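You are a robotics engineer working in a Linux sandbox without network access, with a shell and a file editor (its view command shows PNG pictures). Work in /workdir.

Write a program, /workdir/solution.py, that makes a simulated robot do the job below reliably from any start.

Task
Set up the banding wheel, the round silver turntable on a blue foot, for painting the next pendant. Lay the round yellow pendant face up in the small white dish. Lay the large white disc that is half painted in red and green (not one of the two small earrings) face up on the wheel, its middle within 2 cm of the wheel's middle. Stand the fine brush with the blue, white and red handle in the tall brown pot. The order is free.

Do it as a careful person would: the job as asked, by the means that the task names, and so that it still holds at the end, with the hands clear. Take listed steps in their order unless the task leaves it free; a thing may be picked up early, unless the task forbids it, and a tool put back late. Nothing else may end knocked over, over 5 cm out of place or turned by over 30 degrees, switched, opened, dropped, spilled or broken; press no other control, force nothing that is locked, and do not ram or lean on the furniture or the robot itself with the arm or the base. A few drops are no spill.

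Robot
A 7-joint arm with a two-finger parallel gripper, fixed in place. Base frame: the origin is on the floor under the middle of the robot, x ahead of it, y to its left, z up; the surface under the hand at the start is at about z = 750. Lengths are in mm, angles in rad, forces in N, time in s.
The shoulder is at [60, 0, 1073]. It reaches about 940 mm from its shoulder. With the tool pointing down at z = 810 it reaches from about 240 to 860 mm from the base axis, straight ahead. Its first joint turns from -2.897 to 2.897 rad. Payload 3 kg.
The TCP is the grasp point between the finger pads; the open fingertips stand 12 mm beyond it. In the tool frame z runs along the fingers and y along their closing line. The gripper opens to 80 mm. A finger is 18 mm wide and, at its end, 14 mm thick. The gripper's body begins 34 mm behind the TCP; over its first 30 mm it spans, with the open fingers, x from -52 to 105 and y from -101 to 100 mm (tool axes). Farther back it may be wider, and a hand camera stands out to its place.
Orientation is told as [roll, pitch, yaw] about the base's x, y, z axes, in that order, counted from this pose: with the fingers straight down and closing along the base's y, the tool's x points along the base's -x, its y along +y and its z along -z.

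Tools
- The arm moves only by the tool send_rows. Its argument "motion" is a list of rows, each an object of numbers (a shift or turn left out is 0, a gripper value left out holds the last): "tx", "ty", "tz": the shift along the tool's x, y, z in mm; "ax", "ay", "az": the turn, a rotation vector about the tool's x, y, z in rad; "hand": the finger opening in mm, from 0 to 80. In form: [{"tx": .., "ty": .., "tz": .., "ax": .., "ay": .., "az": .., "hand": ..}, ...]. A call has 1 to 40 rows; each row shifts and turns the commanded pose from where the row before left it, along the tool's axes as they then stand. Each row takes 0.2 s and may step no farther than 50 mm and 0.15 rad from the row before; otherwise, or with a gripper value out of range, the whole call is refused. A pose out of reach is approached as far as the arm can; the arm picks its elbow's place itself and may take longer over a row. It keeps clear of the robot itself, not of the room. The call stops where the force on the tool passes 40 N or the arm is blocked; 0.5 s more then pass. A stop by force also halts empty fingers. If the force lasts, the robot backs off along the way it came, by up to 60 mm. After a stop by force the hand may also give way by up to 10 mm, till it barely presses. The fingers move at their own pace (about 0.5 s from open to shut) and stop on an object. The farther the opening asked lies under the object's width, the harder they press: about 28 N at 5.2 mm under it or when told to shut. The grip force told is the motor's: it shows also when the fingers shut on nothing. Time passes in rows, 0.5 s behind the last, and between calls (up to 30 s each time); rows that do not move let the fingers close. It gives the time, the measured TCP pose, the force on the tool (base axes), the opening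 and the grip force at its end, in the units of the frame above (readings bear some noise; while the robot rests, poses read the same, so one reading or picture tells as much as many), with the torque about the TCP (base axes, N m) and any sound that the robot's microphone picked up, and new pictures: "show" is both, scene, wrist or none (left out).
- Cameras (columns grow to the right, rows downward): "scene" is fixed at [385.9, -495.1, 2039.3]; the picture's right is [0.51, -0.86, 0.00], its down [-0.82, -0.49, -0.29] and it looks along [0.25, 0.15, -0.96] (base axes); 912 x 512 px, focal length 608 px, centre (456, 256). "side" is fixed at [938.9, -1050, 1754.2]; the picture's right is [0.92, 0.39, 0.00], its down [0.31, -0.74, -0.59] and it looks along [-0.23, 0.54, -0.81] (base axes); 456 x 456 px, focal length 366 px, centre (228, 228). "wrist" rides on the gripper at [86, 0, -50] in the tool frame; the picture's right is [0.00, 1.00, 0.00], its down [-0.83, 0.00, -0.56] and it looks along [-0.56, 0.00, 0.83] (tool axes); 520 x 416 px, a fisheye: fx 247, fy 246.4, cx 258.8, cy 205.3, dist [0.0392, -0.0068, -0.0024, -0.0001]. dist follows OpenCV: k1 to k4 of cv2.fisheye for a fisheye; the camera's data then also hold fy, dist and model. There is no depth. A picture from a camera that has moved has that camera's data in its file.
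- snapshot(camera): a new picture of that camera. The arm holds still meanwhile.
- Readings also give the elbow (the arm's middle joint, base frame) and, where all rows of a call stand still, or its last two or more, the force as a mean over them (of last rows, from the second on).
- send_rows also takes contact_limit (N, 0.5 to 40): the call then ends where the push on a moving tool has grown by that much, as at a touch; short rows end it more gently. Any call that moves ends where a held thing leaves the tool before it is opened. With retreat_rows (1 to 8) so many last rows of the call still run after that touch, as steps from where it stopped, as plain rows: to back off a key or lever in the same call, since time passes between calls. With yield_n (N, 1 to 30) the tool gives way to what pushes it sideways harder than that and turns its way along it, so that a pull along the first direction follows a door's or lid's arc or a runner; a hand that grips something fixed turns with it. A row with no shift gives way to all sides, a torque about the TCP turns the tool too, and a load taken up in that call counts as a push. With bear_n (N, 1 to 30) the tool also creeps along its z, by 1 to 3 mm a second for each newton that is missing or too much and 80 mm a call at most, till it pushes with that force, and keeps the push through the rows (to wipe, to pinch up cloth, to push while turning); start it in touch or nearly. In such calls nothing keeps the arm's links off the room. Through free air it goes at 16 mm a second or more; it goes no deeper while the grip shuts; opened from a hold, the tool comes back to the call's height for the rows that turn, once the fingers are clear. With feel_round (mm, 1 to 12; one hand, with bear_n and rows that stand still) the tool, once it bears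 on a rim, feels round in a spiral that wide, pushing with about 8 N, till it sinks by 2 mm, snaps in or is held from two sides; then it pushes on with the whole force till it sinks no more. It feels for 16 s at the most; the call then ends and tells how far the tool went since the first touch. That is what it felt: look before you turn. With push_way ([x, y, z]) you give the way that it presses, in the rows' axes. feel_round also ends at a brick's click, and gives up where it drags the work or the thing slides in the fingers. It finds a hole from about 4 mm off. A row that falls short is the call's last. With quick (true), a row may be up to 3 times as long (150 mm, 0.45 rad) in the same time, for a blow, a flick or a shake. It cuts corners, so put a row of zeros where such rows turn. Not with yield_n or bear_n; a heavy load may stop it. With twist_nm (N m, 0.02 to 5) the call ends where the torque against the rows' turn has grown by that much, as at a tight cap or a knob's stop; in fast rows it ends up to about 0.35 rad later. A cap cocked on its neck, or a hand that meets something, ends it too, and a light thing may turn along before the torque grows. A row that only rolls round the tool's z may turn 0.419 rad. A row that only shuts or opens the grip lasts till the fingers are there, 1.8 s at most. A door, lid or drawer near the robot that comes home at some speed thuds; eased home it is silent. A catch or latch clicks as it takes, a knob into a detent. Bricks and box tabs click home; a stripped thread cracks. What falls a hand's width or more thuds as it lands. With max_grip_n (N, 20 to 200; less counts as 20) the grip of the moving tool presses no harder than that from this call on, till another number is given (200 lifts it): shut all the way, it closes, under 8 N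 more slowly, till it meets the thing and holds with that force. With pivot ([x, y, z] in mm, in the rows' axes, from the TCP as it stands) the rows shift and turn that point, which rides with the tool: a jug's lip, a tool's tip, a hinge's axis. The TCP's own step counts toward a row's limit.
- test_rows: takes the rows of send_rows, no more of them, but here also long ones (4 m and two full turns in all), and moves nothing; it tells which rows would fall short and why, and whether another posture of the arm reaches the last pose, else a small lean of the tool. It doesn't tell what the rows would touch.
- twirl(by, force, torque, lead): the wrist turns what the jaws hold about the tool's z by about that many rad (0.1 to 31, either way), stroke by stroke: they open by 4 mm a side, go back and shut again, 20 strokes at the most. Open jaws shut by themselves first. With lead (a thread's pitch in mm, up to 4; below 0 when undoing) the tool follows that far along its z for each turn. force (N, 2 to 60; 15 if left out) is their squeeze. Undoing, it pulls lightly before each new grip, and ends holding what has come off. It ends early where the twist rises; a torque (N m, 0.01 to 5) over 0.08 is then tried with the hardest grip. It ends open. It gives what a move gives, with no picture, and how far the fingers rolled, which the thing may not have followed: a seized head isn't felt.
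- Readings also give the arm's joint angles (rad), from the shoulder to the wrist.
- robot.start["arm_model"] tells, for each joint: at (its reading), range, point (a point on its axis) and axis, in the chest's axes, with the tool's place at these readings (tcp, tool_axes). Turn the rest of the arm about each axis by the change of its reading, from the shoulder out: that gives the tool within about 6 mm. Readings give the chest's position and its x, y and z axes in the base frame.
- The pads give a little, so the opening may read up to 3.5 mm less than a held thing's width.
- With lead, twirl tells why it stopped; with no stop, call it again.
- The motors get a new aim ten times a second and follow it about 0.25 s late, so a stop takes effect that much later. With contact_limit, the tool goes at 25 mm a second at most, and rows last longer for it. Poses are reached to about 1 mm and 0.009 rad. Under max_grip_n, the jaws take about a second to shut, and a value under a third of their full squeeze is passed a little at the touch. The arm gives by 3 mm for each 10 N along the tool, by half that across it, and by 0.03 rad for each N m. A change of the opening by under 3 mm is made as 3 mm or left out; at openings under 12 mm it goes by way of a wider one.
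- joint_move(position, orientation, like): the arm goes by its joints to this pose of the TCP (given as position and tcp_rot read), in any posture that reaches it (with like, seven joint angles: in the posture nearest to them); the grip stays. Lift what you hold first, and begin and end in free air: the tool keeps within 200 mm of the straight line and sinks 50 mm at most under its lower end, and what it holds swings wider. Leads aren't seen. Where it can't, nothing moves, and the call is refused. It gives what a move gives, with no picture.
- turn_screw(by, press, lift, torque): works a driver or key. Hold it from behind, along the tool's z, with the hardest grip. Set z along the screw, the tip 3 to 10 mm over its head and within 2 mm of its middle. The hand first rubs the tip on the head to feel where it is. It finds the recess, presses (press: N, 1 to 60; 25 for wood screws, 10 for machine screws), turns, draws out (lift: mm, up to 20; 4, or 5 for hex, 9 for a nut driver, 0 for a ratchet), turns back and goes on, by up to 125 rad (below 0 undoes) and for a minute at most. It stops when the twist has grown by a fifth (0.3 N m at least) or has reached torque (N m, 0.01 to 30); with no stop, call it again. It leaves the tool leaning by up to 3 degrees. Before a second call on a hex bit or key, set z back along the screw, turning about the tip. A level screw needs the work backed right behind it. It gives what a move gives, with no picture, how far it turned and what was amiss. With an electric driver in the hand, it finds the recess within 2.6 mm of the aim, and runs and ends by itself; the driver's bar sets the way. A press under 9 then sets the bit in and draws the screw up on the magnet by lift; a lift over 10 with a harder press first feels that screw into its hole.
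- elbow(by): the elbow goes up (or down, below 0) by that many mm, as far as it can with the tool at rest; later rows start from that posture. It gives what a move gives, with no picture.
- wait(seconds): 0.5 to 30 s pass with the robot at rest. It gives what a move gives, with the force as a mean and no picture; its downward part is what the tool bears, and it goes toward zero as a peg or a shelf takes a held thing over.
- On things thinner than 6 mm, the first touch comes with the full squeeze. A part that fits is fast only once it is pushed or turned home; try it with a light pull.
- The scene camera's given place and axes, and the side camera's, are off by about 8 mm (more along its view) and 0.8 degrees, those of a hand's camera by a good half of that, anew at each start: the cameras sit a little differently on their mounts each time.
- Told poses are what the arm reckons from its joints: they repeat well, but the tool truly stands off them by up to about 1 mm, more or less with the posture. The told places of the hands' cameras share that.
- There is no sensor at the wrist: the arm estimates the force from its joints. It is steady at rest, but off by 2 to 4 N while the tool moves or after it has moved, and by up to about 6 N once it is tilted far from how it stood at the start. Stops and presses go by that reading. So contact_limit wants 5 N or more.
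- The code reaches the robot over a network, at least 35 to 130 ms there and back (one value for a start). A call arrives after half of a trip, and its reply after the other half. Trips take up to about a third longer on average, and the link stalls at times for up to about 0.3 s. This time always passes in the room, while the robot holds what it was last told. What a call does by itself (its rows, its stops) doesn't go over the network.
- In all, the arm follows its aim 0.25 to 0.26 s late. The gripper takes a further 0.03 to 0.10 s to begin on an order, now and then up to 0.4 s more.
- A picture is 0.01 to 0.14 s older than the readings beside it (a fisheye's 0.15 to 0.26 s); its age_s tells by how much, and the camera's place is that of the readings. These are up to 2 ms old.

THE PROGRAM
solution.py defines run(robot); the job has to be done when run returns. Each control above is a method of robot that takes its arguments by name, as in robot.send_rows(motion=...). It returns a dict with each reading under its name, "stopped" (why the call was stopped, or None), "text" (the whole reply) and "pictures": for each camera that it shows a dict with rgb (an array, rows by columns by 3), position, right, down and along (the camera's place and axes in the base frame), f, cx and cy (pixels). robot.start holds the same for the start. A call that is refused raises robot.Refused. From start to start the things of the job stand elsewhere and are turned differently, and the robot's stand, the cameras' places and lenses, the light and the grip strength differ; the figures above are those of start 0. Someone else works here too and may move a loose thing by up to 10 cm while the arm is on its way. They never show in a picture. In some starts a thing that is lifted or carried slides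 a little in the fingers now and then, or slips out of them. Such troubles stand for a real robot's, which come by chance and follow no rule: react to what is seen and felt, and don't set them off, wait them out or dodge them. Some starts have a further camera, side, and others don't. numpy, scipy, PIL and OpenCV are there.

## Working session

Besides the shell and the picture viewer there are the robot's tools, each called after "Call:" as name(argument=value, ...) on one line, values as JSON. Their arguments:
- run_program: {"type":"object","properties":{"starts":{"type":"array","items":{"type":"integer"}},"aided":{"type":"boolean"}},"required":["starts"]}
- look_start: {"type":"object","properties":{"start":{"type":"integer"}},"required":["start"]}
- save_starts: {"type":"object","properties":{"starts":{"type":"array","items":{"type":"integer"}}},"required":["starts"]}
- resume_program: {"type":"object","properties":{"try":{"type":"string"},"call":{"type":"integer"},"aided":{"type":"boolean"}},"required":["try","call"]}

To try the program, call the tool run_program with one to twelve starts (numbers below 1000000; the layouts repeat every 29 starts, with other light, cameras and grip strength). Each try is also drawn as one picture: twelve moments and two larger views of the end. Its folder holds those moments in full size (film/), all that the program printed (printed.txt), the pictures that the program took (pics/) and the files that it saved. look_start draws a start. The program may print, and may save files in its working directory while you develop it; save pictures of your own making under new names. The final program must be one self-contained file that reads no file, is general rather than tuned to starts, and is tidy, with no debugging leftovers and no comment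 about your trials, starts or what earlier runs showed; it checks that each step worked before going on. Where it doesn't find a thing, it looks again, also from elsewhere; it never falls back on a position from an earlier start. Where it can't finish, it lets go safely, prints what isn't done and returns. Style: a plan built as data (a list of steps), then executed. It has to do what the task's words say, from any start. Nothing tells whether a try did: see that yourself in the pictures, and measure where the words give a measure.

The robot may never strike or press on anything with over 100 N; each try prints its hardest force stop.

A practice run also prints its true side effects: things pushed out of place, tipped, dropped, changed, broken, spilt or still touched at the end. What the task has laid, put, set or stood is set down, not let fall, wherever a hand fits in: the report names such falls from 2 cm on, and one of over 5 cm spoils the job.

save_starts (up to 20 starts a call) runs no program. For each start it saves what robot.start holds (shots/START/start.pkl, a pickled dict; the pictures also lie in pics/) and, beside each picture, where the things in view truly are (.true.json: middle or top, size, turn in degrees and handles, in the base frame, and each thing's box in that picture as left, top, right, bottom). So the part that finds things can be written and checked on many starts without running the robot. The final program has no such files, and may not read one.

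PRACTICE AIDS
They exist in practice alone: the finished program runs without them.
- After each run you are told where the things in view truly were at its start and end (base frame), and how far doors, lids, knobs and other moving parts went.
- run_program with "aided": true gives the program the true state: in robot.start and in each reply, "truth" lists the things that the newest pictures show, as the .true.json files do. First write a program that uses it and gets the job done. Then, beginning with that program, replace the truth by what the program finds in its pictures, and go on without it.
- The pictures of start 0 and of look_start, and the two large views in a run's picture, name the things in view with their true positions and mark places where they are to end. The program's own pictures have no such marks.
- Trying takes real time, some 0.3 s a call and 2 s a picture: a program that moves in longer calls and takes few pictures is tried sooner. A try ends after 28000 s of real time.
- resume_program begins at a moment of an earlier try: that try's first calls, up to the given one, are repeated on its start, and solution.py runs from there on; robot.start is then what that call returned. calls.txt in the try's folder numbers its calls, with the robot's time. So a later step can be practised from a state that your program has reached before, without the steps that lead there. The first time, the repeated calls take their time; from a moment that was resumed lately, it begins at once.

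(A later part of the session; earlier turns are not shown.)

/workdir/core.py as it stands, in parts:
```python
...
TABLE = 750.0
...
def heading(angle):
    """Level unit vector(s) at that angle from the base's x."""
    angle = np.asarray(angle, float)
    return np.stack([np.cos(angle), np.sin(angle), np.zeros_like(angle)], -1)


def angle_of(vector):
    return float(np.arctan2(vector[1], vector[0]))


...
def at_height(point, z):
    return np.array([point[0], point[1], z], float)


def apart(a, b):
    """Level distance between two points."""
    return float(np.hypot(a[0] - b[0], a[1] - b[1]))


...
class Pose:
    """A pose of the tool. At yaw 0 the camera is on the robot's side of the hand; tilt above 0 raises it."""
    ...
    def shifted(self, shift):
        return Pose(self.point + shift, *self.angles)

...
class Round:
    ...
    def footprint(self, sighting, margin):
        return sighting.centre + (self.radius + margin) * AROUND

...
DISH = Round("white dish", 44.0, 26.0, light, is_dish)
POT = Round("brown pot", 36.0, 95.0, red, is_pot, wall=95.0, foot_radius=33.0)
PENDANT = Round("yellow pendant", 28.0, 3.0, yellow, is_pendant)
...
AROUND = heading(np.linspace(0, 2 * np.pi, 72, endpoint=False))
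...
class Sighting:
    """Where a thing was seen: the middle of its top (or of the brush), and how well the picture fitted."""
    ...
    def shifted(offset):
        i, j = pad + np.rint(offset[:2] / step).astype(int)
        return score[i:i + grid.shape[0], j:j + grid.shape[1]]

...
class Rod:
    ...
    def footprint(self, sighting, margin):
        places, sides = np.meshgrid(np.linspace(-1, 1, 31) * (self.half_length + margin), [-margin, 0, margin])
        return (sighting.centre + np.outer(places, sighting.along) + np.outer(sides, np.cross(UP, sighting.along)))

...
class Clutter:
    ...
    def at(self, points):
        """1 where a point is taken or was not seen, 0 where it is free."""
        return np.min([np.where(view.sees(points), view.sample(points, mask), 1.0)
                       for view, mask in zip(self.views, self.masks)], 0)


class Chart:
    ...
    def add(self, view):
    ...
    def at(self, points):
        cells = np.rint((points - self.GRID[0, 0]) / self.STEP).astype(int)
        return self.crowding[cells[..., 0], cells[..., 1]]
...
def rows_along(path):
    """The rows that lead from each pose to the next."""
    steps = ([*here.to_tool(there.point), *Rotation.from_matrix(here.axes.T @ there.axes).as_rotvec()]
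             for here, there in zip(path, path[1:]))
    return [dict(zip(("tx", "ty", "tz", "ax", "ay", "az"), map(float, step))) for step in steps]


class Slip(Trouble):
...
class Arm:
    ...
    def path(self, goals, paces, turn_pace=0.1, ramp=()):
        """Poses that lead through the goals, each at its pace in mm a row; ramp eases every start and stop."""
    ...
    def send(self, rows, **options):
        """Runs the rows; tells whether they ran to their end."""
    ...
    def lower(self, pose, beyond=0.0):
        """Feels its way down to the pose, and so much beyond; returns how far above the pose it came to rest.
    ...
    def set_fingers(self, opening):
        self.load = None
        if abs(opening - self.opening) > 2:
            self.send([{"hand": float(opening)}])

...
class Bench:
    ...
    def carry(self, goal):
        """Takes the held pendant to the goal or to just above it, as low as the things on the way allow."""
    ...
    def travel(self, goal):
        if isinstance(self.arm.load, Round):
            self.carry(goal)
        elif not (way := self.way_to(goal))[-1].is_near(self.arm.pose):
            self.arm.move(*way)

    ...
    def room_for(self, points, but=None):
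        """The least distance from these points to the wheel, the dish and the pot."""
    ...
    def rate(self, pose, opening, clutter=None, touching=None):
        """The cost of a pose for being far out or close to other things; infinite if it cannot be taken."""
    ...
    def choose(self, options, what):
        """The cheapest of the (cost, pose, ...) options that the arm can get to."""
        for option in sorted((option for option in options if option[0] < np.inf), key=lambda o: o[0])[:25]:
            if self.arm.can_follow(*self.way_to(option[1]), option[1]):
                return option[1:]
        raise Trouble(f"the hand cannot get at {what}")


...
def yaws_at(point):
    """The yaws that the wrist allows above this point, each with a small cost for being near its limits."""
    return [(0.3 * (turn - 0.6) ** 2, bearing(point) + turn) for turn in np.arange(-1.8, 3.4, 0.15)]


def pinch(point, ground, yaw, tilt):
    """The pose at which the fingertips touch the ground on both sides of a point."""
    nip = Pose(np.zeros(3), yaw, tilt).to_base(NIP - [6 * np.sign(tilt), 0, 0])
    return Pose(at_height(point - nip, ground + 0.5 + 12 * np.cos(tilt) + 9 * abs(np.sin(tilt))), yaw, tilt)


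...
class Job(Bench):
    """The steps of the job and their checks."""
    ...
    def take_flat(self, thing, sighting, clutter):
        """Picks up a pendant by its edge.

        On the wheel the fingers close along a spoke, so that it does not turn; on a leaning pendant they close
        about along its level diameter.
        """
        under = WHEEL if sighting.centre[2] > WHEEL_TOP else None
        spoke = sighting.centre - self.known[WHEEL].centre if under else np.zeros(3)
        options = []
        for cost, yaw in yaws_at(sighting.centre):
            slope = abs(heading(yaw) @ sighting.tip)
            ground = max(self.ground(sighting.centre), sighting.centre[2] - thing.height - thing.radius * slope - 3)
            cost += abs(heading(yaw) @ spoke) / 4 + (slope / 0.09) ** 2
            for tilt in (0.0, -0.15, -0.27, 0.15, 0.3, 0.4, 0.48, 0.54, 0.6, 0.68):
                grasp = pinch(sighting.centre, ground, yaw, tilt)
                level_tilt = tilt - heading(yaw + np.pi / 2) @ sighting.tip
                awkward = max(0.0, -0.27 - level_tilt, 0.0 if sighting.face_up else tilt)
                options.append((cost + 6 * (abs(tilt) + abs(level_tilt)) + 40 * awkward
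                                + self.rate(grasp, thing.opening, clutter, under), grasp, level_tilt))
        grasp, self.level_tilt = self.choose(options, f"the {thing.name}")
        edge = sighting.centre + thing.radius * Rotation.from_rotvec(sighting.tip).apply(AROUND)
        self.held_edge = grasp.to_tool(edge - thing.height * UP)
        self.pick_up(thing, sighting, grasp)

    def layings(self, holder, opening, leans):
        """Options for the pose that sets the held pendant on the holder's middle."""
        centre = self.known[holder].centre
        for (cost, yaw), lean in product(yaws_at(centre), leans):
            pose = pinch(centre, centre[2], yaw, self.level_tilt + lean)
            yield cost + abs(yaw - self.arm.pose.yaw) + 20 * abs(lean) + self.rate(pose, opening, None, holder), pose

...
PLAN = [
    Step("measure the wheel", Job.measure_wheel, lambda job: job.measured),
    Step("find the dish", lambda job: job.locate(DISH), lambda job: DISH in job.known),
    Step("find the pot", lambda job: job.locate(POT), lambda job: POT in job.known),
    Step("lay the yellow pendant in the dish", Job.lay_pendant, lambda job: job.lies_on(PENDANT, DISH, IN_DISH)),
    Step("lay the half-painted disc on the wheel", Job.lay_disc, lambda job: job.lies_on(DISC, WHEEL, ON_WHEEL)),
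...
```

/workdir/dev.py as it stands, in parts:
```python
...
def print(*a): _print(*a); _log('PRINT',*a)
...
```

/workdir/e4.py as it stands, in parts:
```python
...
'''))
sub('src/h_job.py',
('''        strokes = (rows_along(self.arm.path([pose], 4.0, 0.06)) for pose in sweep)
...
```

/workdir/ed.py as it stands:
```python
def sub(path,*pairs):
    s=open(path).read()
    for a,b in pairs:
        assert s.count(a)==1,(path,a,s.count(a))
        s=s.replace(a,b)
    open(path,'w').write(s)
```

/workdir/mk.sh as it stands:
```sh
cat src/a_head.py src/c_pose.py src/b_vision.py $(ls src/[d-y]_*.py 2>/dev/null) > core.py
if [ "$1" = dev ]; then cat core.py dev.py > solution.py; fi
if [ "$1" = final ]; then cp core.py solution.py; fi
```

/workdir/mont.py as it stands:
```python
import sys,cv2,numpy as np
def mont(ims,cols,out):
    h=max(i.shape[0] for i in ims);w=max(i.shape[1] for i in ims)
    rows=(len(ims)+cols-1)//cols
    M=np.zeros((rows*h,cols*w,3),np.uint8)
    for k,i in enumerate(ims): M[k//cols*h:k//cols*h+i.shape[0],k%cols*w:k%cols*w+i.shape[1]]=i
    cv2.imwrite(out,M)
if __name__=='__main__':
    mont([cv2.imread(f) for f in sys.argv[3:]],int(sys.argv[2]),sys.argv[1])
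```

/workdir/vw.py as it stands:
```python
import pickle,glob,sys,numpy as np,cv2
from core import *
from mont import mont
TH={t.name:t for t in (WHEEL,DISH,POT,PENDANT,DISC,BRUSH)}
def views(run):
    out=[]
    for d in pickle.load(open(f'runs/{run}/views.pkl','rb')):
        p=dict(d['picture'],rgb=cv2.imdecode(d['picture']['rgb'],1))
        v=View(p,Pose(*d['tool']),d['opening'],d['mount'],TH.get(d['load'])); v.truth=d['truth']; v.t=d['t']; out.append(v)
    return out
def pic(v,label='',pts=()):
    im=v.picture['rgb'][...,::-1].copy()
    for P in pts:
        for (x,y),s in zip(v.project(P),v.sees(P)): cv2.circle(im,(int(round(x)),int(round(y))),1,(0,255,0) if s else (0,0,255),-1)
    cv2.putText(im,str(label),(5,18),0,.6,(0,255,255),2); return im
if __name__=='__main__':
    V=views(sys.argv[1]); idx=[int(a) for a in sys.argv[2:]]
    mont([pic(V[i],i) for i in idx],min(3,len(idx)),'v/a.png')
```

```bash
cd /workdir; cat > e5.py <<'E'
from ed import sub
sub('src/h_job.py',
('''        grasp, self.level_tilt = self.choose(options, f"the {thing.name}")
''','''        try:
            grasp, self.level_tilt = self.choose(options, f"the {thing.name}")
        except Trouble:
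            self.draw_clear(thing, sighting, clutter)
            raise
'''),
('''    def layings(''','''    def draggings(self, thing, sighting, clutter):
        """Options for the pose at which to press on a pendant, and the shift that gives it more room."""
        for shift in 50 * AROUND[::4]:
            rest = Sighting(at_height(sighting.centre + shift, TABLE + thing.height), 0.0)
            rooms = [self.room_for(point[None]) for point in np.linspace(sighting.centre, rest.centre, 6)]
            if min(rooms[1:]) < min(rooms[0] + 5, thing.radius + 5):
                continue
            badness = (clutter.at(thing.footprint(rest, 5)).sum() if clutter else 0.0) - min(rooms[-1], 110) / 4
            touch = sighting.centre + Rotation.from_rotvec(sighting.tip).apply(0.3 * shift)
            for (cost, yaw), tilt in product(yaws_at(touch)[::2], (0.0, 0.3)):
                pose = pinch(touch, touch[2], yaw, tilt)
                yield cost + badness + 6 * tilt + self.rate(pose, 0) + self.rate(pose.shifted(shift), 0), pose, shift

    def draw_clear(self, thing, sighting, clutter):
        """Presses the shut fingers on a pendant that is too hemmed in for a grip, and draws it into the open."""
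        pose, shift = self.choose(self.draggings(thing, sighting, clutter), f"the {thing.name}")
        self.travel(pose)
        self.arm.set_fingers(0)
        self.arm.lower(pose, beyond=12)
        self.arm.send(rows_along(self.arm.path([self.arm.pose.shifted(shift)], 2.5)), bear_n=6)
        self.known[thing] = Sighting(sighting.centre + shift, 0.0)

    def layings('''))
E
python3 e5.py; sh mk.sh; cat > exp12.py <<'E'

_lay=Job.lay_flat
def _lay2(self,thing,holder,spread,leans):
    seed=int(abs(self.home.point[0]*10)+abs(self.known[DISH].centre[0]))
    done=self.__dict__.setdefault('tested',set())
    if thing not in done and thing is PENDANT:
        done.add(thing); rng=np.random.default_rng(seed+int(thing.radius))
        c=self.known[DISH].centre; a=angle_of(self.known[POT].centre-c); off=rng.uniform(8,20)
        way=min((heading(a+s*rng.uniform(0.7,1.2)) for s in (-1,1)),key=lambda w:apart(c+80*w,self.arm.pose.point))
        self.carry(Pose(at_height(c+way*(44+off),800),self.arm.pose.yaw,self.arm.pose.tilt))
        print('test release',thing.name,round(off)); self.arm.set_fingers(80); raise Slip(thing)
    _lay(self,thing,holder,spread,leans)
Job.lay_flat=_lay2
del PLAN[4:]
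E
cat core.py exp12.py dev.py > solution.py
```

```text
(no output)
```

Call:
run_program(starts=[139,140,141,142,137,130], aided=true)

```text
start 139: the program ran to its end; ended at 107 s after 47 calls; force stops 0; side effects: none; picture: runs/053_start139/film.png
truly, at the start (base frame, mm): yellow pendant middle [596.0, 186.0, 805.0], turned 81.0 degrees; mixing dish middle [715.0, -220.0, 763.0], turned 72.0 degrees; half-painted pendant middle [514.0, -529.0, 751.0], turned 153.0 degrees; banding wheel top top [630.0, 210.0, 804.0], turned -90.0 degrees; fine paint brush middle [636.0, -470.0, 753.0], turned 117.0 degrees; brush pot middle [589.0, -219.0, 797.0], turned 40.0 degrees; bangle stand middle [1030.0, -772.0, 865.0], turned 95.0 degrees
truly, at the end (base frame, mm): yellow pendant middle [715.0, -220.0, 755.0], turned 80.0 degrees; mixing dish middle [715.0, -220.0, 763.0], turned 72.0 degrees; half-painted pendant middle [514.0, -529.0, 751.0], turned 153.0 degrees; banding wheel top top [630.0, 210.0, 804.0], turned -98.0 degrees; fine paint brush middle [636.0, -470.0, 753.0], turned 117.0 degrees; brush pot middle [497.0, -194.0, 797.0], turned 42.0 degrees; bangle stand middle [1030.0, -772.0, 865.0], turned 95.0 degrees
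truly, parts that move: banding wheel turns from 0 (shut) to 360 (open) degrees: -0 at the start, -8.2 to -0 on the way, -8.2 at the end
test release yellow pendant 18
Again (lay the yellow pendant in the dish): the yellow pendant left the fingers

start 140: the program ran to its end; ended at 286 s after 89 calls; force stops 0; side effects: none; picture: runs/053_start140/film.png
truly, at the start (base frame, mm): yellow pendant middle [407.0, 661.0, 805.0], turned 117.0 degrees; mixing dish middle [681.0, 490.0, 763.0], turned 41.0 degrees; half-painted pendant middle [742.0, 228.0, 751.0], turned -56.0 degrees; banding wheel top top [403.0, 629.0, 804.0], turned -45.0 degrees; fine paint brush middle [888.0, 153.0, 753.0], turned 162.0 degrees; brush pot middle [750.0, 377.0, 797.0], turned -14.0 degrees; bangle stand middle [1402.0, 214.0, 865.0], turned -57.0 degrees; flat paint brush middle [509.0, 417.0, 754.0], turned -53.0 degrees
truly, at the end (base frame, mm): yellow pendant middle [666.0, 456.0, 777.0], turned 113.0 degrees; mixing dish middle [681.0, 490.0, 763.0], turned 41.0 degrees; half-painted pendant middle [742.0, 228.0, 751.0], turned -56.0 degrees; banding wheel top top [403.0, 629.0, 804.0], turned -41.0 degrees; fine paint brush middle [888.0, 153.0, 753.0], turned 162.0 degrees; brush pot middle [750.0, 377.0, 797.0], turned -14.0 degrees; bangle stand middle [1402.0, 214.0, 865.0], turned -57.0 degrees; flat paint brush middle [509.0, 417.0, 754.0], turned -53.0 degrees
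truly, parts that move: banding wheel turns from 0 (shut) to 360 (open) degrees: 0 at the start, 0 to 4.3 on the way, 4.3 at the end
test release yellow pendant 12
Again (lay the yellow pendant in the dish): the yellow pendant left the fingers
Again (lay the yellow pendant in the dish): the yellow pendant has moved
Again (lay the yellow pendant in the dish): the yellow pendant has moved
Again (lay the yellow pendant in the dish): the yellow pendant has moved
Again (lay the yellow pendant in the dish): the yellow pendant has moved
Again (lay the yellow pendant in the dish): the yellow pendant has moved
Again (lay the yellow pendant in the dish): the hand cannot get at the yellow pendant
Again (lay the yellow pendant in the dish): the yellow pendant has moved
Again (lay the yellow pendant in the dish): the yellow pendant has moved
Again (lay the yellow pendant in the dish): the yellow pendant has moved
Again (lay the yellow pendant in the dish): the yellow pendant has moved
Again (lay the yellow pendant in the dish): the yellow pendant has moved
Not done: lay the yellow pendant in the dish

start 141: the program ran to its end; ended at 98 s after 47 calls; force stops 0; side effects: none; picture: runs/053_start141/film.png
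truly, at the start (base frame, mm): yellow pendant middle [310.0, 665.0, 805.0], turned -133.0 degrees; mixing dish middle [614.0, 428.0, 763.0], turned 49.0 degrees; half-painted pendant middle [585.0, 287.0, 751.0], turned 5.0 degrees; banding wheel top top [332.0, 629.0, 804.0], turned -45.0 degrees; fine paint brush middle [818.0, 153.0, 753.0], turned 162.0 degrees; brush pot middle [723.0, 320.0, 797.0], turned -128.0 degrees; bangle stand middle [1282.0, 235.0, 865.0], turned -45.0 degrees
truly, at the end (base frame, mm): yellow pendant middle [614.0, 428.0, 755.0], turned -152.0 degrees; mixing dish middle [615.0, 428.0, 763.0], turned 49.0 degrees; half-painted pendant middle [585.0, 287.0, 751.0], turned 5.0 degrees; banding wheel top top [333.0, 628.0, 804.0], turned -45.0 degrees; fine paint brush middle [818.0, 153.0, 753.0], turned 162.0 degrees; brush pot middle [723.0, 320.0, 797.0], turned -128.0 degrees; bangle stand middle [1282.0, 235.0, 865.0], turned -45.0 degrees
truly, parts that move: banding wheel turns from 0 (shut) to 360 (open) degrees: 0 at the start, -0.8 to 0 on the way, -0.5 at the end
test release yellow pendant 16
Again (lay the yellow pendant in the dish): the yellow pendant left the fingers

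start 142: the program ran to its end; ended at 117 s after 48 calls; force stops 0; side effects: none; picture: runs/053_start142/film.png
truly, at the start (base frame, mm): yellow pendant middle [747.0, 199.0, 805.0], turned -67.0 degrees; mixing dish middle [786.0, -191.0, 763.0], turned 168.0 degrees; half-painted pendant middle [710.0, -314.0, 751.0], turned 59.0 degrees; banding wheel top top [730.0, 210.0, 804.0], turned -90.0 degrees; fine paint brush middle [736.0, -470.0, 753.0], turned 117.0 degrees; brush pot middle [822.0, -329.0, 797.0], turned 131.0 degrees; bangle stand middle [1123.0, -740.0, 865.0], turned -90.0 degrees; flat paint brush middle [655.0, -15.0, 754.0], turned -98.0 degrees; resin brush middle [688.0, -15.0, 753.0], turned -94.0 degrees; banding wheel middle [730.0, 210.0, 798.0], turned to 0.0 degrees (shut 0.0, open 360.0)
truly, at the end (base frame, mm): yellow pendant middle [786.0, -191.0, 755.0], turned -84.0 degrees; mixing dish middle [786.0, -191.0, 763.0], turned 168.0 degrees; half-painted pendant middle [710.0, -314.0, 751.0], turned 59.0 degrees; banding wheel top top [730.0, 210.0, 804.0], turned -90.0 degrees; fine paint brush middle [736.0, -470.0, 753.0], turned 117.0 degrees; brush pot middle [822.0, -329.0, 797.0], turned 131.0 degrees; bangle stand middle [1123.0, -740.0, 865.0], turned -90.0 degrees; flat paint brush middle [655.0, -15.0, 754.0], turned -98.0 degrees; resin brush middle [688.0, -15.0, 753.0], turned -94.0 degrees; banding wheel middle [730.0, 210.0, 798.0], turned to -0.4 degrees (shut 0.0, open 360.0)
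truly, parts that move: banding wheel turns from 0 (shut) to 360 (open) degrees: 0 at the start, -0.4 to 0.1 on the way, -0.4 at the end
test release yellow pendant 15
Again (lay the yellow pendant in the dish): the yellow pendant left the fingers

start 137: the program ran to its end; ended at 284 s after 89 calls; force stops 0; side effects: none; picture: runs/053_start137/film.png
truly, at the start (base frame, mm): yellow pendant middle [358.0, 650.0, 805.0], turned 171.0 degrees; mixing dish middle [667.0, 407.0, 763.0], turned -27.0 degrees; half-painted pendant middle [634.0, 181.0, 751.0], turned -158.0 degrees; banding wheel top top [332.0, 629.0, 804.0], turned -45.0 degrees; fine paint brush middle [817.0, 153.0, 753.0], turned 162.0 degrees; brush pot middle [738.0, 323.0, 797.0], turned -128.0 degrees; bangle stand middle [1326.0, 244.0, 865.0], turned -38.0 degrees
truly, at the end (base frame, mm): yellow pendant middle [657.0, 377.0, 777.0], turned 167.0 degrees; mixing dish middle [667.0, 407.0, 763.0], turned -27.0 degrees; half-painted pendant middle [634.0, 181.0, 751.0], turned -158.0 degrees; banding wheel top top [332.0, 629.0, 804.0], turned -47.0 degrees; fine paint brush middle [817.0, 153.0, 753.0], turned 162.0 degrees; brush pot middle [738.0, 323.0, 797.0], turned -128.0 degrees; bangle stand middle [1326.0, 244.0, 865.0], turned -38.0 degrees
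truly, parts that move: banding wheel turns from 0 (shut) to 360 (open) degrees: 0 at the start, -2 to 0.2 on the way, -2 at the end
test release yellow pendant 10
Again (lay the yellow pendant in the dish): the yellow pendant left the fingers
Again (lay the yellow pendant in the dish): the yellow pendant has moved
Again (lay the yellow pendant in the dish): the hand cannot get at the yellow pendant
Again (lay the yellow pendant in the dish): the hand cannot get at the yellow pendant
Again (lay the yellow pendant in the dish): the hand cannot get at the yellow pendant
Again (lay the yellow pendant in the dish): the hand cannot get at the yellow pendant
Again (lay the yellow pendant in the dish): the hand cannot get at the yellow pendant
Again (lay the yellow pendant in the dish): the hand cannot get at the yellow pendant
Again (lay the yellow pendant in the dish): the hand cannot get at the yellow pendant
Again (lay the yellow pendant in the dish): the hand cannot get at the yellow pendant
Again (lay the yellow pendant in the dish): the hand cannot get at the yellow pendant
Again (lay the yellow pendant in the dish): the hand cannot get at the yellow pendant
Not done: lay the yellow pendant in the dish

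start 130: the program ran to its end; ended at 109 s after 48 calls; force stops 0; side effects: none; picture: runs/053_start130/film.png
truly, at the start (base frame, mm): yellow pendant middle [345.0, 612.0, 805.0], turned 37.0 degrees; mixing dish middle [633.0, 438.0, 763.0], turned -6.0 degrees; half-painted pendant middle [779.0, 58.0, 751.0], turned 43.0 degrees; banding wheel top top [332.0, 629.0, 804.0], turned -45.0 degrees; fine paint brush middle [817.0, 153.0, 753.0], turned 162.0 degrees; brush pot middle [575.0, 317.0, 797.0], turned -33.0 degrees; bangle stand middle [1282.0, 236.0, 865.0], turned -45.0 degrees; pencil middle [219.0, 601.0, 754.0], turned -41.0 degrees; banding wheel middle [332.0, 629.0, 798.0], turned to -0.0 degrees (shut 0.0, open 360.0)
truly, at the end (base frame, mm): yellow pendant middle [637.0, 440.0, 755.0], turned 109.0 degrees; mixing dish middle [636.0, 440.0, 763.0], turned -7.0 degrees; half-painted pendant middle [779.0, 58.0, 751.0], turned 43.0 degrees; banding wheel top top [332.0, 629.0, 804.0], turned -50.0 degrees; fine paint brush middle [817.0, 153.0, 753.0], turned 162.0 degrees; brush pot middle [575.0, 317.0, 797.0], turned -33.0 degrees; bangle stand middle [1282.0, 236.0, 865.0], turned -45.0 degrees; pencil middle [219.0, 601.0, 754.0], turned -41.0 degrees; banding wheel middle [332.0, 629.0, 798.0], turned to -4.6 degrees (shut 0.0, open 360.0)
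truly, parts that move: banding wheel turns from 0 (shut) to 360 (open) degrees: -0 at the start, -4.6 to 0.3 on the way, -4.6 at the end
test release yellow pendant 10
Again (lay the yellow pendant in the dish): the yellow pendant left the fingers
```

```bash
cd /workdir; python3 vw.py 053_start140 8 9 10; grep -E "^CHOOSE|^ spot y" runs/053_start14[12]/log.txt runs/053_start13[09]/log.txt | cut -c10-140 | grep -v "807\. " | head -32
```

```text
start141/log.txt:CHOOSE the yellow pendant cost 0.7 rank 0 [309. 664. 816.] [-34.   0.] stretch 623 
start141/log.txt: spot yellow pendant (array([613.1, 354. , 753. ]), 0.96, '', '')
start141/log.txt: spot yellow pendant (array([613.1, 354. , 753. ]), 0.96, '', '')
start141/log.txt: spot yellow pendant (array([613.4, 354.1, 753. ]), 0.91, '', '')
start141/log.txt: spot yellow pendant (array([613.3, 354.2, 753. ]), 0.95, '', '')
start141/log.txt:CHOOSE the yellow pendant cost 11.8 rank 0 [613. 354. 762.] [86.  0.] stretch 578 
start141/log.txt: spot yellow pendant (array([612.9, 354.1, 753. ]), 0.97, '', '')
start141/log.txt:CHOOSE the white dish cost 0.4 rank 0 [615. 425. 788.] [60.  0.] stretch 616 
start141/log.txt: spot yellow pendant (array([616.1, 428.7, 753. ]), 0.98, '', '')
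start141/log.txt: spot yellow pendant (array([616. , 428.7, 753. ]), 0.98, '', '')
start142/log.txt:CHOOSE the yellow pendant cost 0.3 rank 0 [746. 198. 816.] [43.  0.] stretch 628 
start142/log.txt: spot yellow pendant (array([ 839.3, -215.9,  766.3]), 0.81, '', array([0.22, 0.47, 0.  ]))
start142/log.txt: spot yellow pendant (array([ 839.3, -215.9,  766.3]), 0.81, '', array([0.22, 0.47, 0.  ]))
start142/log.txt: spot yellow pendant (array([ 838.8, -215.8,  767. ]), 0.97, '', array([0.22, 0.5 , 0.  ]))
start142/log.txt: spot yellow pendant (array([ 839.2, -215.6,  766.3]), 0.97, '', array([0.25, 0.44, 0.  ]))
start142/log.txt:CHOOSE the yellow pendant cost 36.2 rank 0 [ 841. -217.  772.] [155.  23.] stretch 670 
start142/log.txt: spot yellow pendant (array([ 838.8, -217.5,  769.3]), 0.98, '', array([0.39, 0.49, 0.  ]))
start142/log.txt:CHOOSE the white dish cost 8.7 rank 0 [ 785. -191.  791.] [129.  43.] stretch 607 
start142/log.txt: spot yellow pendant (array([ 787.1, -191.8,  753. ]), 0.98, '', '')
start142/log.txt: spot yellow pendant (array([ 787.1, -191.7,  753. ]), 0.98, '', '')
start130/log.txt:CHOOSE the yellow pendant cost 0.7 rank 0 [344. 613. 816.] [-26.   0.] stretch 590 
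start130/log.txt: spot yellow pendant (array([574.6, 410.1, 770.2]), 0.95, '', array([ 0.33, -0.58,  0.  ]))
start130/log.txt: spot yellow pendant (array([574.4, 409.7, 770.6]), 0.95, '', array([ 0.38, -0.58,  0.  ]))
start130/log.txt: spot yellow pendant (array([575.8, 415.5, 769.5]), 0.99, '', array([-0.55, -0.33,  0.  ]))
start130/log.txt: spot yellow pendant (array([577. , 409.9, 767.4]), 0.92, '', array([ 0.38, -0.38,  0.  ]))
start130/log.txt:CHOOSE the yellow pendant cost 29.0 rank 0 [575. 408. 773.] [ 9. 17.] stretch 638 
start130/log.txt: spot yellow pendant (array([576.8, 410.6, 767.6]), 0.97, '', array([ 0.39, -0.38,  0.  ]))
start130/log.txt:CHOOSE the white dish cost 7.3 rank 0 [630. 438. 791.] [77. 38.] stretch 680 
start130/log.txt: spot yellow pendant (array([638. , 441.3, 753. ]), 0.98, '', '')
start130/log.txt: spot yellow pendant (array([637.6, 441.2, 753. ]), 0.99, '', '')
start139/log.txt:CHOOSE the yellow pendant cost 0.9 rank 0 [596. 186. 816.] [103.   0.] stretch 482 
start139/log.txt: spot yellow pendant (array([ 676.2, -151.8,  753. ]), 0.95, '', '')
```

View /workdir/v/a.png

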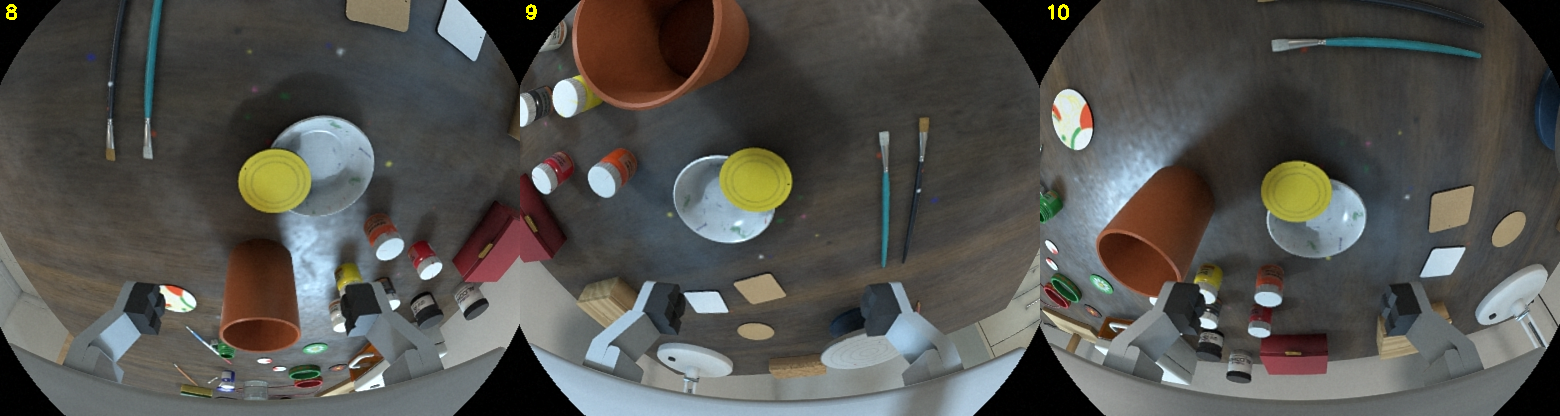

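```bash
cd /workdir; wc -l src/*.py; cat mk.sh; cat src/a_head.py src/c_pose.py src/b_vision.py
```

```text
   59 src/a_head.py
  347 src/b_vision.py
   48 src/c_pose.py
  158 src/d_brush.py
   48 src/e_clutter.py
  153 src/f_arm.py
  246 src/g_bench.py
  356 src/h_job.py
 1415 total
cat src/a_head.py src/c_pose.py src/b_vision.py $(ls src/[d-y]_*.py 2>/dev/null) > core.py
if [ "$1" = dev ]; then cat core.py dev.py > solution.py; fi
if [ "$1" = final ]; then cp core.py solution.py; fi
"""Sets up the banding wheel for the next pendant.

The yellow pendant goes into the white dish, the half-painted disc onto the middle of the wheel, and the
fine brush, bristles up, into the brown pot. Lengths are in mm, angles in rad, positions in the base frame.
"""
from dataclasses import dataclass, replace
from functools import cached_property
from itertools import product
from typing import Callable

import cv2
import numpy as np
from scipy.optimize import least_squares
from scipy.spatial.transform import Rotation

TABLE = 750.0
SHOULDER = np.array([60.0, 0.0, 1073.0])
UP = np.array([0.0, 0.0, 1.0])
NIP = np.array([0.0, 0.0, 10.0])    # where the fingertips hold a thin thing, in the tool's frame


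class Trouble(Exception):
    """Something did not go as expected; the step is begun anew."""


class Missing(Trouble):
    """A thing was searched for all over the table, in vain."""


# ---------------------------------------------------------------------------------------------- geometry

def heading(angle):
    """Level unit vector(s) at that angle from the base's x."""
    angle = np.asarray(angle, float)
    return np.stack([np.cos(angle), np.sin(angle), np.zeros_like(angle)], -1)


def angle_of(vector):
    return float(np.arctan2(vector[1], vector[0]))


def wrap(angle, low=-np.pi):
    return (angle - low) % (2 * np.pi) + low


def at_height(point, z):
    return np.array([point[0], point[1], z], float)


def apart(a, b):
    """Level distance between two points."""
    return float(np.hypot(a[0] - b[0], a[1] - b[1]))


def bearing(point):
    """Direction of a point as seen from the shoulder."""
    return angle_of(point - SHOULDER)


@dataclass(frozen=True)
class Pose:
    """A pose of the tool. At yaw 0 the camera is on the robot's side of the hand; tilt above 0 raises it."""
    point: np.ndarray
    yaw: float
    tilt: float = 0.0
    roll: float = 0.0

    @property
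    def angles(self):
        return np.array([self.yaw, self.tilt, self.roll])

    @cached_property
    def axes(self):
        return Rotation.from_euler("ZYX", [self.yaw, np.pi + self.tilt, self.roll]).as_matrix()

    def to_base(self, points):
        return self.point + np.asarray(points) @ self.axes.T

    def to_tool(self, points):
        return (points - self.point) @ self.axes

    def shifted(self, shift):
        return Pose(self.point + shift, *self.angles)

    def raised_to(self, z):
        return self.shifted(UP * (z - self.point[2]))

    def toward(self, other, share):
        return Pose(self.point + share * (other.point - self.point),
                    *(self.angles + share * (other.angles - self.angles)))

    def poses_to(self, other):
        return [self.toward(other, share) for share in np.linspace(0, 1, 9)]

    def drawn_in(self, reach):
        """This pose, moved toward the robot till it is no farther out than reach."""
        return self.shifted(-heading(bearing(self.point)) * max(0.0, apart(self.point, SHOULDER) - reach))

    def is_near(self, other):
        return np.linalg.norm(self.point - other.point) < 4 and np.abs(self.axes - other.axes).max() < 0.02

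    @staticmethod
    def from_axes(point, axes):
        yaw, tilt, roll = Rotation.from_matrix(np.diag([-1.0, 1.0, -1.0]) @ axes).as_euler("ZYX")
        return Pose(np.array(point, float), -yaw, tilt, roll)


# ----------------------------------------------------------------------------------------------- pictures

class View:
    """A picture with its camera. A wrist picture also knows the hand and its load, which hide part of it."""

    def __init__(self, picture, tool=None, opening=80.0, mount_error=np.zeros(6), load=None):
        self.picture, self.tool, self.opening, self.load = picture, tool, opening, load
        self.origin = np.array(picture["position"], float)
        self.axes = np.array([picture["right"], picture["down"], picture["along"]], float).T
        if tool is not None:
            self.origin = self.origin + tool.axes @ mount_error[:3]
            self.axes = Rotation.from_rotvec(tool.axes @ mount_error[3:]).as_matrix() @ self.axes
        self.focus = np.array([picture["f"], picture.get("fy", picture["f"])])
        self.centre = np.array([picture["cx"], picture["cy"]])
        self.fisheye = picture.get("model") == "fisheye"

    @cached_property
    def rgb(self):
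        """The picture with its colour cast taken out and its middling grey at 100."""
        rgb = self.picture["rgb"].astype(np.float32)
        plain = rgb[::4, ::4].reshape(-1, 3)
        return rgb * (100 / np.median(plain[plain.sum(1) > 45], 0))

    def bend(self, angle):
        return angle * np.polyval([*self.picture["dist"][::-1], 1.0], angle ** 2)

    def project(self, points):
        local = (points - self.origin) @ self.axes
        across, depth = local[..., :2], local[..., 2:]
        if not self.fisheye:
            return self.centre + self.focus * across / np.maximum(depth, 1.0)
        off = np.linalg.norm(across, axis=-1, keepdims=True) + 1e-9
        return self.centre + self.focus * self.bend(np.minimum(np.arctan2(off, depth), 1.5)) * across / off

    def on_level(self, pixels, z):
        """Where the rays through these pixels meet the level z."""
        across = (pixels - self.centre) / self.focus
        if self.fisheye:
            off = np.linalg.norm(across, axis=-1, keepdims=True) + 1e-9
            angles = np.linspace(0, 1.4, 300)
            across = across / off * np.tan(np.interp(off, self.bend(angles), angles))
        rays = across @ self.axes[:, :2].T + self.axes[:, 2]
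        return self.origin + rays * (z - self.origin[2]) / rays[..., 2:]

    def sample(self, points, image=None):
        pixels = self.project(points).astype(np.float32)
        grid = pixels.reshape(-1, pixels.shape[-2], 2)
        values = cv2.remap(self.rgb if image is None else image, grid, None, cv2.INTER_LINEAR,
                           borderMode=cv2.BORDER_REPLICATE)
        return values.reshape(points.shape[:-1] + values.shape[2:])

    def sees(self, points):
        """Which points lie in the picture and are not hidden by the hand."""
        pixels = self.project(points)
        seen = ((pixels > 2) & (pixels < np.array(self.picture["rgb"].shape[1::-1]) - 3)).all(-1)
        if self.tool is None:
            return seen
        seen &= np.linalg.norm((pixels - self.centre) / self.focus, axis=-1) < 1.08
        eye = self.tool.to_tool(self.origin)
        rays = self.tool.to_tool(points) - eye
        for x in (10.0, -10.0):
            crossing = eye + rays * (x - eye[0]) / np.minimum(rays[..., :1], -1e-3)
            beyond_pad, z = np.abs(crossing[..., 1]) - self.opening / 2, crossing[..., 2]
            seen &= ~((z < 15) & (beyond_pad > np.where(z < -6, 2 - z / 2, -2)) & (beyond_pad < 32))
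        if isinstance(self.load, Round):
            crossing = eye + rays * (NIP[2] - eye[2]) / np.maximum(rays[..., 2:], 1e-3)
            seen &= np.linalg.norm(crossing[..., :2], axis=-1) > self.load.radius + 6
        return seen & ~behind_gripper(rays)


def behind_gripper(rays):
    """Which rays from the wrist camera (in the tool's axes) end on the gripper's body."""
    return rays[..., 2] < -0.29 * rays[..., 0]


def level_grid(centre, half, step):
    """A square of points on the level of centre, indexed [x, y]."""
    offsets = np.arange(-half, half + step / 2, step)
    return centre + np.stack([*np.meshgrid(offsets, offsets, indexing="ij"), np.zeros((len(offsets),) * 2)], -1)


def tint(rgb, strong, weak):
    """By what share the weakest of the strong channels stands over the strongest of the weak ones."""
    return (rgb[..., strong].min(-1) - rgb[..., weak].max(-1)) / (rgb.max(-1) + 25)


def red(rgb):
    return tint(rgb, [0], [1, 2])


def green(rgb):
    return tint(rgb, [1], [0, 2])


def blue(rgb):
    return tint(rgb, [2], [0])


def yellow(rgb):
    return tint(rgb, [0, 1], [2])


def light(rgb):
    return 0.5 * np.log((rgb.max(-1) + 25) / 125)


def pink(rgb):
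    return rgb @ [0.5, -1.0, 0.5] / (rgb.max(-1) + 25)


def off_grey(rgb):
    """How far a colour is toward green or pink, which neither the wood nor a tint of the light makes."""
    return np.abs(pink(rgb))


def painted(rgb):
    """White or coloured paint, as against the dark table and the bluish silver of the wheel."""
    return light(rgb) - 0.7 * np.maximum(blue(rgb), 0) + 1.5 * off_grey(rgb)


def tan(rgb):
    """Bare light wood, as of the blanks and of the pendants' backs."""
    return light(rgb) - blue(rgb)


def pale(rgb):
    """White or silver; against the brown table it comes out somewhat blue."""
    return (light(rgb) > 0) & (off_grey(rgb) < 0.1) & (blue(rgb) > -0.12) & (blue(rgb) < 0.48)


# ------------------------------------------------------------------------------------------- round things

@dataclass(frozen=True)
class Round:
    """A round thing: its size, what sets it off against its ground, and a test of the colours on its top."""
    name: str
    radius: float
    height: float
    stands_out: Callable
    looks_right: Callable
    wall: float = 0.0
    foot_radius: float = 0.0
    size_slack: float = 0.09

    @property
    def back(self):
        """A pendant lying face down, which only its size tells from the blanks."""
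        return replace(self, stands_out=tan, looks_right=is_bare, size_slack=0.015)

    @property
    def opening(self):
        return min(80.0, 2 * self.radius + 18)

    @property
    def grip_widths(self):
        return 2 * self.radius - 4.5, 2 * self.radius + 2

    def footprint(self, sighting, margin):
        return sighting.centre + (self.radius + margin) * AROUND

    def find(self, view, around, half):
        return find_round(view, self, around, half)


def is_wheel(rgb, ring):
    return np.mean(pale(rgb[ring > 0.5])) > 0.6


def is_dish(rgb, ring):
    return np.mean(pale(rgb[ring > 0.75])) > 0.6


def is_pot(rgb, ring):
    wall = rgb[ring > 0.8]
    return (np.median(red(wall)) > 0.17 and np.median(yellow(wall)) > 0.02
            and np.percentile(light(rgb), 15) < -0.1)


def is_pendant(rgb, ring):
    return np.mean((yellow(rgb) > 0.38) & (np.abs(tint(rgb, [0], [1])) < 0.25)) > 0.7


def is_disc(rgb, ring):
    white = np.median(rgb.reshape(-1, 3), 0)
    paint = rgb * (200 / white)
    return pale(white) and 0.04 < np.mean(red(paint) > 0.2) < 0.3 and 0.015 < np.mean(green(paint) > 0.05) < 0.3


def is_bare(rgb, ring):
    return np.mean((yellow(rgb) > 0.04) & (yellow(rgb) < 0.3) & (off_grey(rgb) < 0.1) & (tan(rgb) > 0.15)) > 0.85


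WHEEL = Round("banding wheel", 75.0, 54.0, light, is_wheel, size_slack=0.17)
DISH = Round("white dish", 44.0, 26.0, light, is_dish)
POT = Round("brown pot", 36.0, 95.0, red, is_pot, wall=95.0, foot_radius=33.0)
PENDANT = Round("yellow pendant", 28.0, 3.0, yellow, is_pendant)
DISC = Round("half-painted disc", 33.0, 3.0, painted, is_disc)
FLOOR = 4.0    # height of the floor inside the dish and the pot
LEVEL = (0.0, 0.0, 0.0)    # the tip, as a rotation vector, of a thing that lies flat
AROUND = heading(np.linspace(0, 2 * np.pi, 72, endpoint=False))


@dataclass
class Sighting:
    """Where a thing was seen: the middle of its top (or of the brush), and how well the picture fitted."""
    centre: np.ndarray
    quality: float
    edge: np.ndarray = None
    along: np.ndarray = None
    face_up: bool = True
    tip: tuple = LEVEL


def best_of(sightings):
    return max(filter(None, sightings), key=lambda sighting: sighting.quality, default=None)


def outline(view, thing, centre, spokes):
    """The thing's silhouette, drawn in the plane of its top: one point for each spoke."""
    rim = centre + thing.radius * spokes
    if not thing.wall:
        return rim
    drop = view.origin[2] - centre[2]
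    foot = centre - thing.wall * UP + thing.foot_radius * spokes
    foot = view.origin + (foot - view.origin) * drop / (drop + thing.wall)
    return np.where((((foot - rim) * spokes).sum(1) > 0)[:, None], foot, rim)


def fit_round(view, thing, centre, tip=LEVEL):
    """Fits the thing's silhouette to the edges in the picture, starting from centre."""
    blur = max(1.0, np.linalg.norm(centre - view.origin) / view.focus[0])
    plane, swell = Rotation.from_rotvec(tip), 0.0
    spokes = plane.apply(AROUND)
    for reach in (8.0, 5.0, 3.0):
        offsets = np.arange(-reach - 2 * blur, reach + 2 * blur, blur / 3)
        line = outline(view, thing, centre, spokes)
        points = line[:, None] + spokes[:, None] * (offsets + swell)[:, None]
        profile = cv2.GaussianBlur(thing.stands_out(view.sample(points)), (7, 1), 1.2)
        fall = profile[:, :-6] - profile[:, 6:]
        place = offsets[3:-3][fall.argmax(1)] + swell
        seen = view.sees(points[:, [0, -1]]).all(1)
        sharp = seen & (fall.max(1) > 0.05)
        if sharp.sum() < 20:
            return None
        model = np.c_[AROUND[:, :2], np.ones(len(AROUND))]
        shift = least_squares(lambda s: [*(model[sharp] @ s - place[sharp]), *[0.15 * s[2]] * 20],
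                              [0, 0, swell], loss="cauchy", f_scale=0.6 * blur).x
        centre, swell = centre + plane.apply([*shift[:2], 0]), shift[2]
    fits = sharp & (np.abs(model @ shift - place) < 0.5 + 0.7 * blur)
    rings = np.sqrt(np.linspace(0.02, 0.85, 14))
    top = centre + spokes[:, None] * (rings * (thing.radius + swell))[:, None]
    top_seen = view.sees(top)
    if (abs(swell) > thing.size_slack * thing.radius + 0.5 * blur or fits.sum() < max(26, 0.6 * seen.sum())
            or top_seen[:, -1].sum() < 8
            or not thing.looks_right(view.sample(top)[top_seen], np.broadcast_to(rings, top.shape[:2])[top_seen])):
        return None
    quality = fits.mean() - abs(swell) / thing.radius
    return Sighting(centre, quality, edge=view.project((line + spokes * place[:, None])[fits]), tip=tip)


def find_round(view, thing, around, half):
    """All sightings of the thing within half of around, which lies on the level of its top; the best first."""
    step = 2.0 if half < 250 else 3.0
    grid = level_grid(around, half + thing.radius, step)
    score = cv2.GaussianBlur(thing.stands_out(view.sample(grid)), (0, 0), 0.7)
    score[~view.sees(grid)] = np.nan
    pad = int(thing.radius / step) + 6
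    score = np.pad(score, pad, constant_values=np.nan)

    def shifted(offset):
        i, j = pad + np.rint(offset[:2] / step).astype(int)
        return score[i:i + grid.shape[0], j:j + grid.shape[1]]

    gap = 3 + 0.04 * thing.radius
    votes = sum(np.nan_to_num(np.clip(shifted(way * (thing.radius - gap)) - shifted(way * (thing.radius + gap)),
                                      -0.05, 0.12)) for way in AROUND[::2]) / (36 * 0.12)
    votes = cv2.GaussianBlur(votes, (0, 0), 1.0)
    found = []
    for _ in range(12):
        peak = np.unravel_index(votes.argmax(), votes.shape)
        if votes[peak] < 0.25:
            break
        found.append(fit_round(view, thing, grid[peak]))
        votes[np.linalg.norm(grid - grid[peak], axis=-1) < 0.7 * thing.radius] = 0
    return sorted(filter(None, found), key=lambda sighting: -sighting.quality)


def fit_leaning(views, thing, seed):
    """Fits a pendant, seen about in line with seed, that has one edge on the table and leans on something."""
    images = [cv2.GaussianBlur(thing.stands_out(view.rgb), (0, 0), 0.8) for view in views]
    eye = np.mean([view.origin for view in views], 0)
    middle, tip = seed, np.zeros(3)
    for step, count in ((1.0, 6), (0.5, 2), (0.25, 2), (0.12, 2)):
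        square = level_grid(np.zeros(3), count * step, step).reshape(-1, 3)
        middles, tips = middle + 3 * square, tip + 0.22 * square
        tips = tips[np.linalg.norm(tips, axis=1) < 1.45]
        heights = TABLE + thing.height + thing.radius * np.sin(np.linalg.norm(tips, axis=1))
        centres = eye + ((heights - eye[2]) / (seed[2] - eye[2]))[:, None, None] * (middles - eye)
        spokes = np.einsum("tij,sj->tsi", Rotation.from_rotvec(tips).as_matrix(), AROUND[::3])
        inside, outside = (centres[:, :, None] + (thing.radius + side * (1 + 2 * step)) * spokes[:, None]
                           for side in (-1, 1))
        contrast = sum(np.clip(view.sample(inside, image) - view.sample(outside, image), -0.05, 0.35).sum(-1)
                       for view, image in zip(views, images))
        best_tip, best_middle = np.unravel_index(contrast.argmax(), contrast.shape)
        middle, tip, centre = middles[best_middle], tips[best_tip], centres[best_tip, best_middle]
    return best_of(fit_round(view, thing, centre, tip) for view in views)


def find_leaning(view, thing, around, half):
    """All sightings of the leaning pendant within half of around."""
    grid = level_grid(at_height(around, TABLE + 12), half, 3.0)
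    score = thing.stands_out(view.sample(grid))
    blobs = (cv2.GaussianBlur(score, (0, 0), 5) - cv2.GaussianBlur(score, (0, 0), 10)) * view.sees(grid)
    found = []
    for _ in range(6):
        seed = grid[np.unravel_index(blobs.argmax(), blobs.shape)]
        found.append(fit_leaning([view], thing, seed))
        blobs[np.linalg.norm(grid - seed, axis=-1) < 0.7 * thing.radius] = 0
    return list(filter(None, found))


def rim_is_there(view, thing, centre):
    """Whether what a close view shows of a pale rim is where it should be."""
    across = centre + AROUND[:, None] * (thing.radius + np.array([-4.0, -2.5, -1.0, 0.5, 8.0]))[:, None]
    shade = light(view.sample(across))[view.sees(across).all(1)]
    return len(shade) < 5 or np.mean(shade[:, :-1].max(1) - shade[:, -1] > 0.05) > 0.55


def pot_is_there(view, centre):
    """Whether what shows of the pot's mouth past the fingers is brown or dark."""
    mouth = centre + AROUND[:, None] * np.arange(9, 31, 3)[:, None]
    rgb = view.sample(mouth)[view.sees(mouth) & (np.abs(view.tool.to_tool(mouth)[..., 1]) > 6)]
    return len(rgb) < 5 or np.mean((red(rgb) > 0.2) | (light(rgb) < -0.4)) > 0.7


def fit_mount(views, edges, centre):
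    """The wrist camera's mounting error that makes the wheel's edge one and the same circle in all views."""
    def misfit(unknown):
        middle = centre + [*unknown[6:], 0]
        off = [np.linalg.norm(View(view.picture, view.tool, mount_error=unknown[:6]).on_level(edge, centre[2])
                              - middle, axis=1) - WHEEL.radius for view, edge in zip(views, edges)]
        return np.concatenate([*off, unknown[:3] / 10, unknown[3:6] / 0.01])

    fit = least_squares(misfit, np.zeros(8), loss="soft_l1", x_scale=[1, 1, 1, 0.01, 0.01, 0.01, 1, 1])
    return fit.x[:6], centre + [*fit.x[6:], 0], float(np.sqrt(np.mean(fit.fun[:-6] ** 2)))
```

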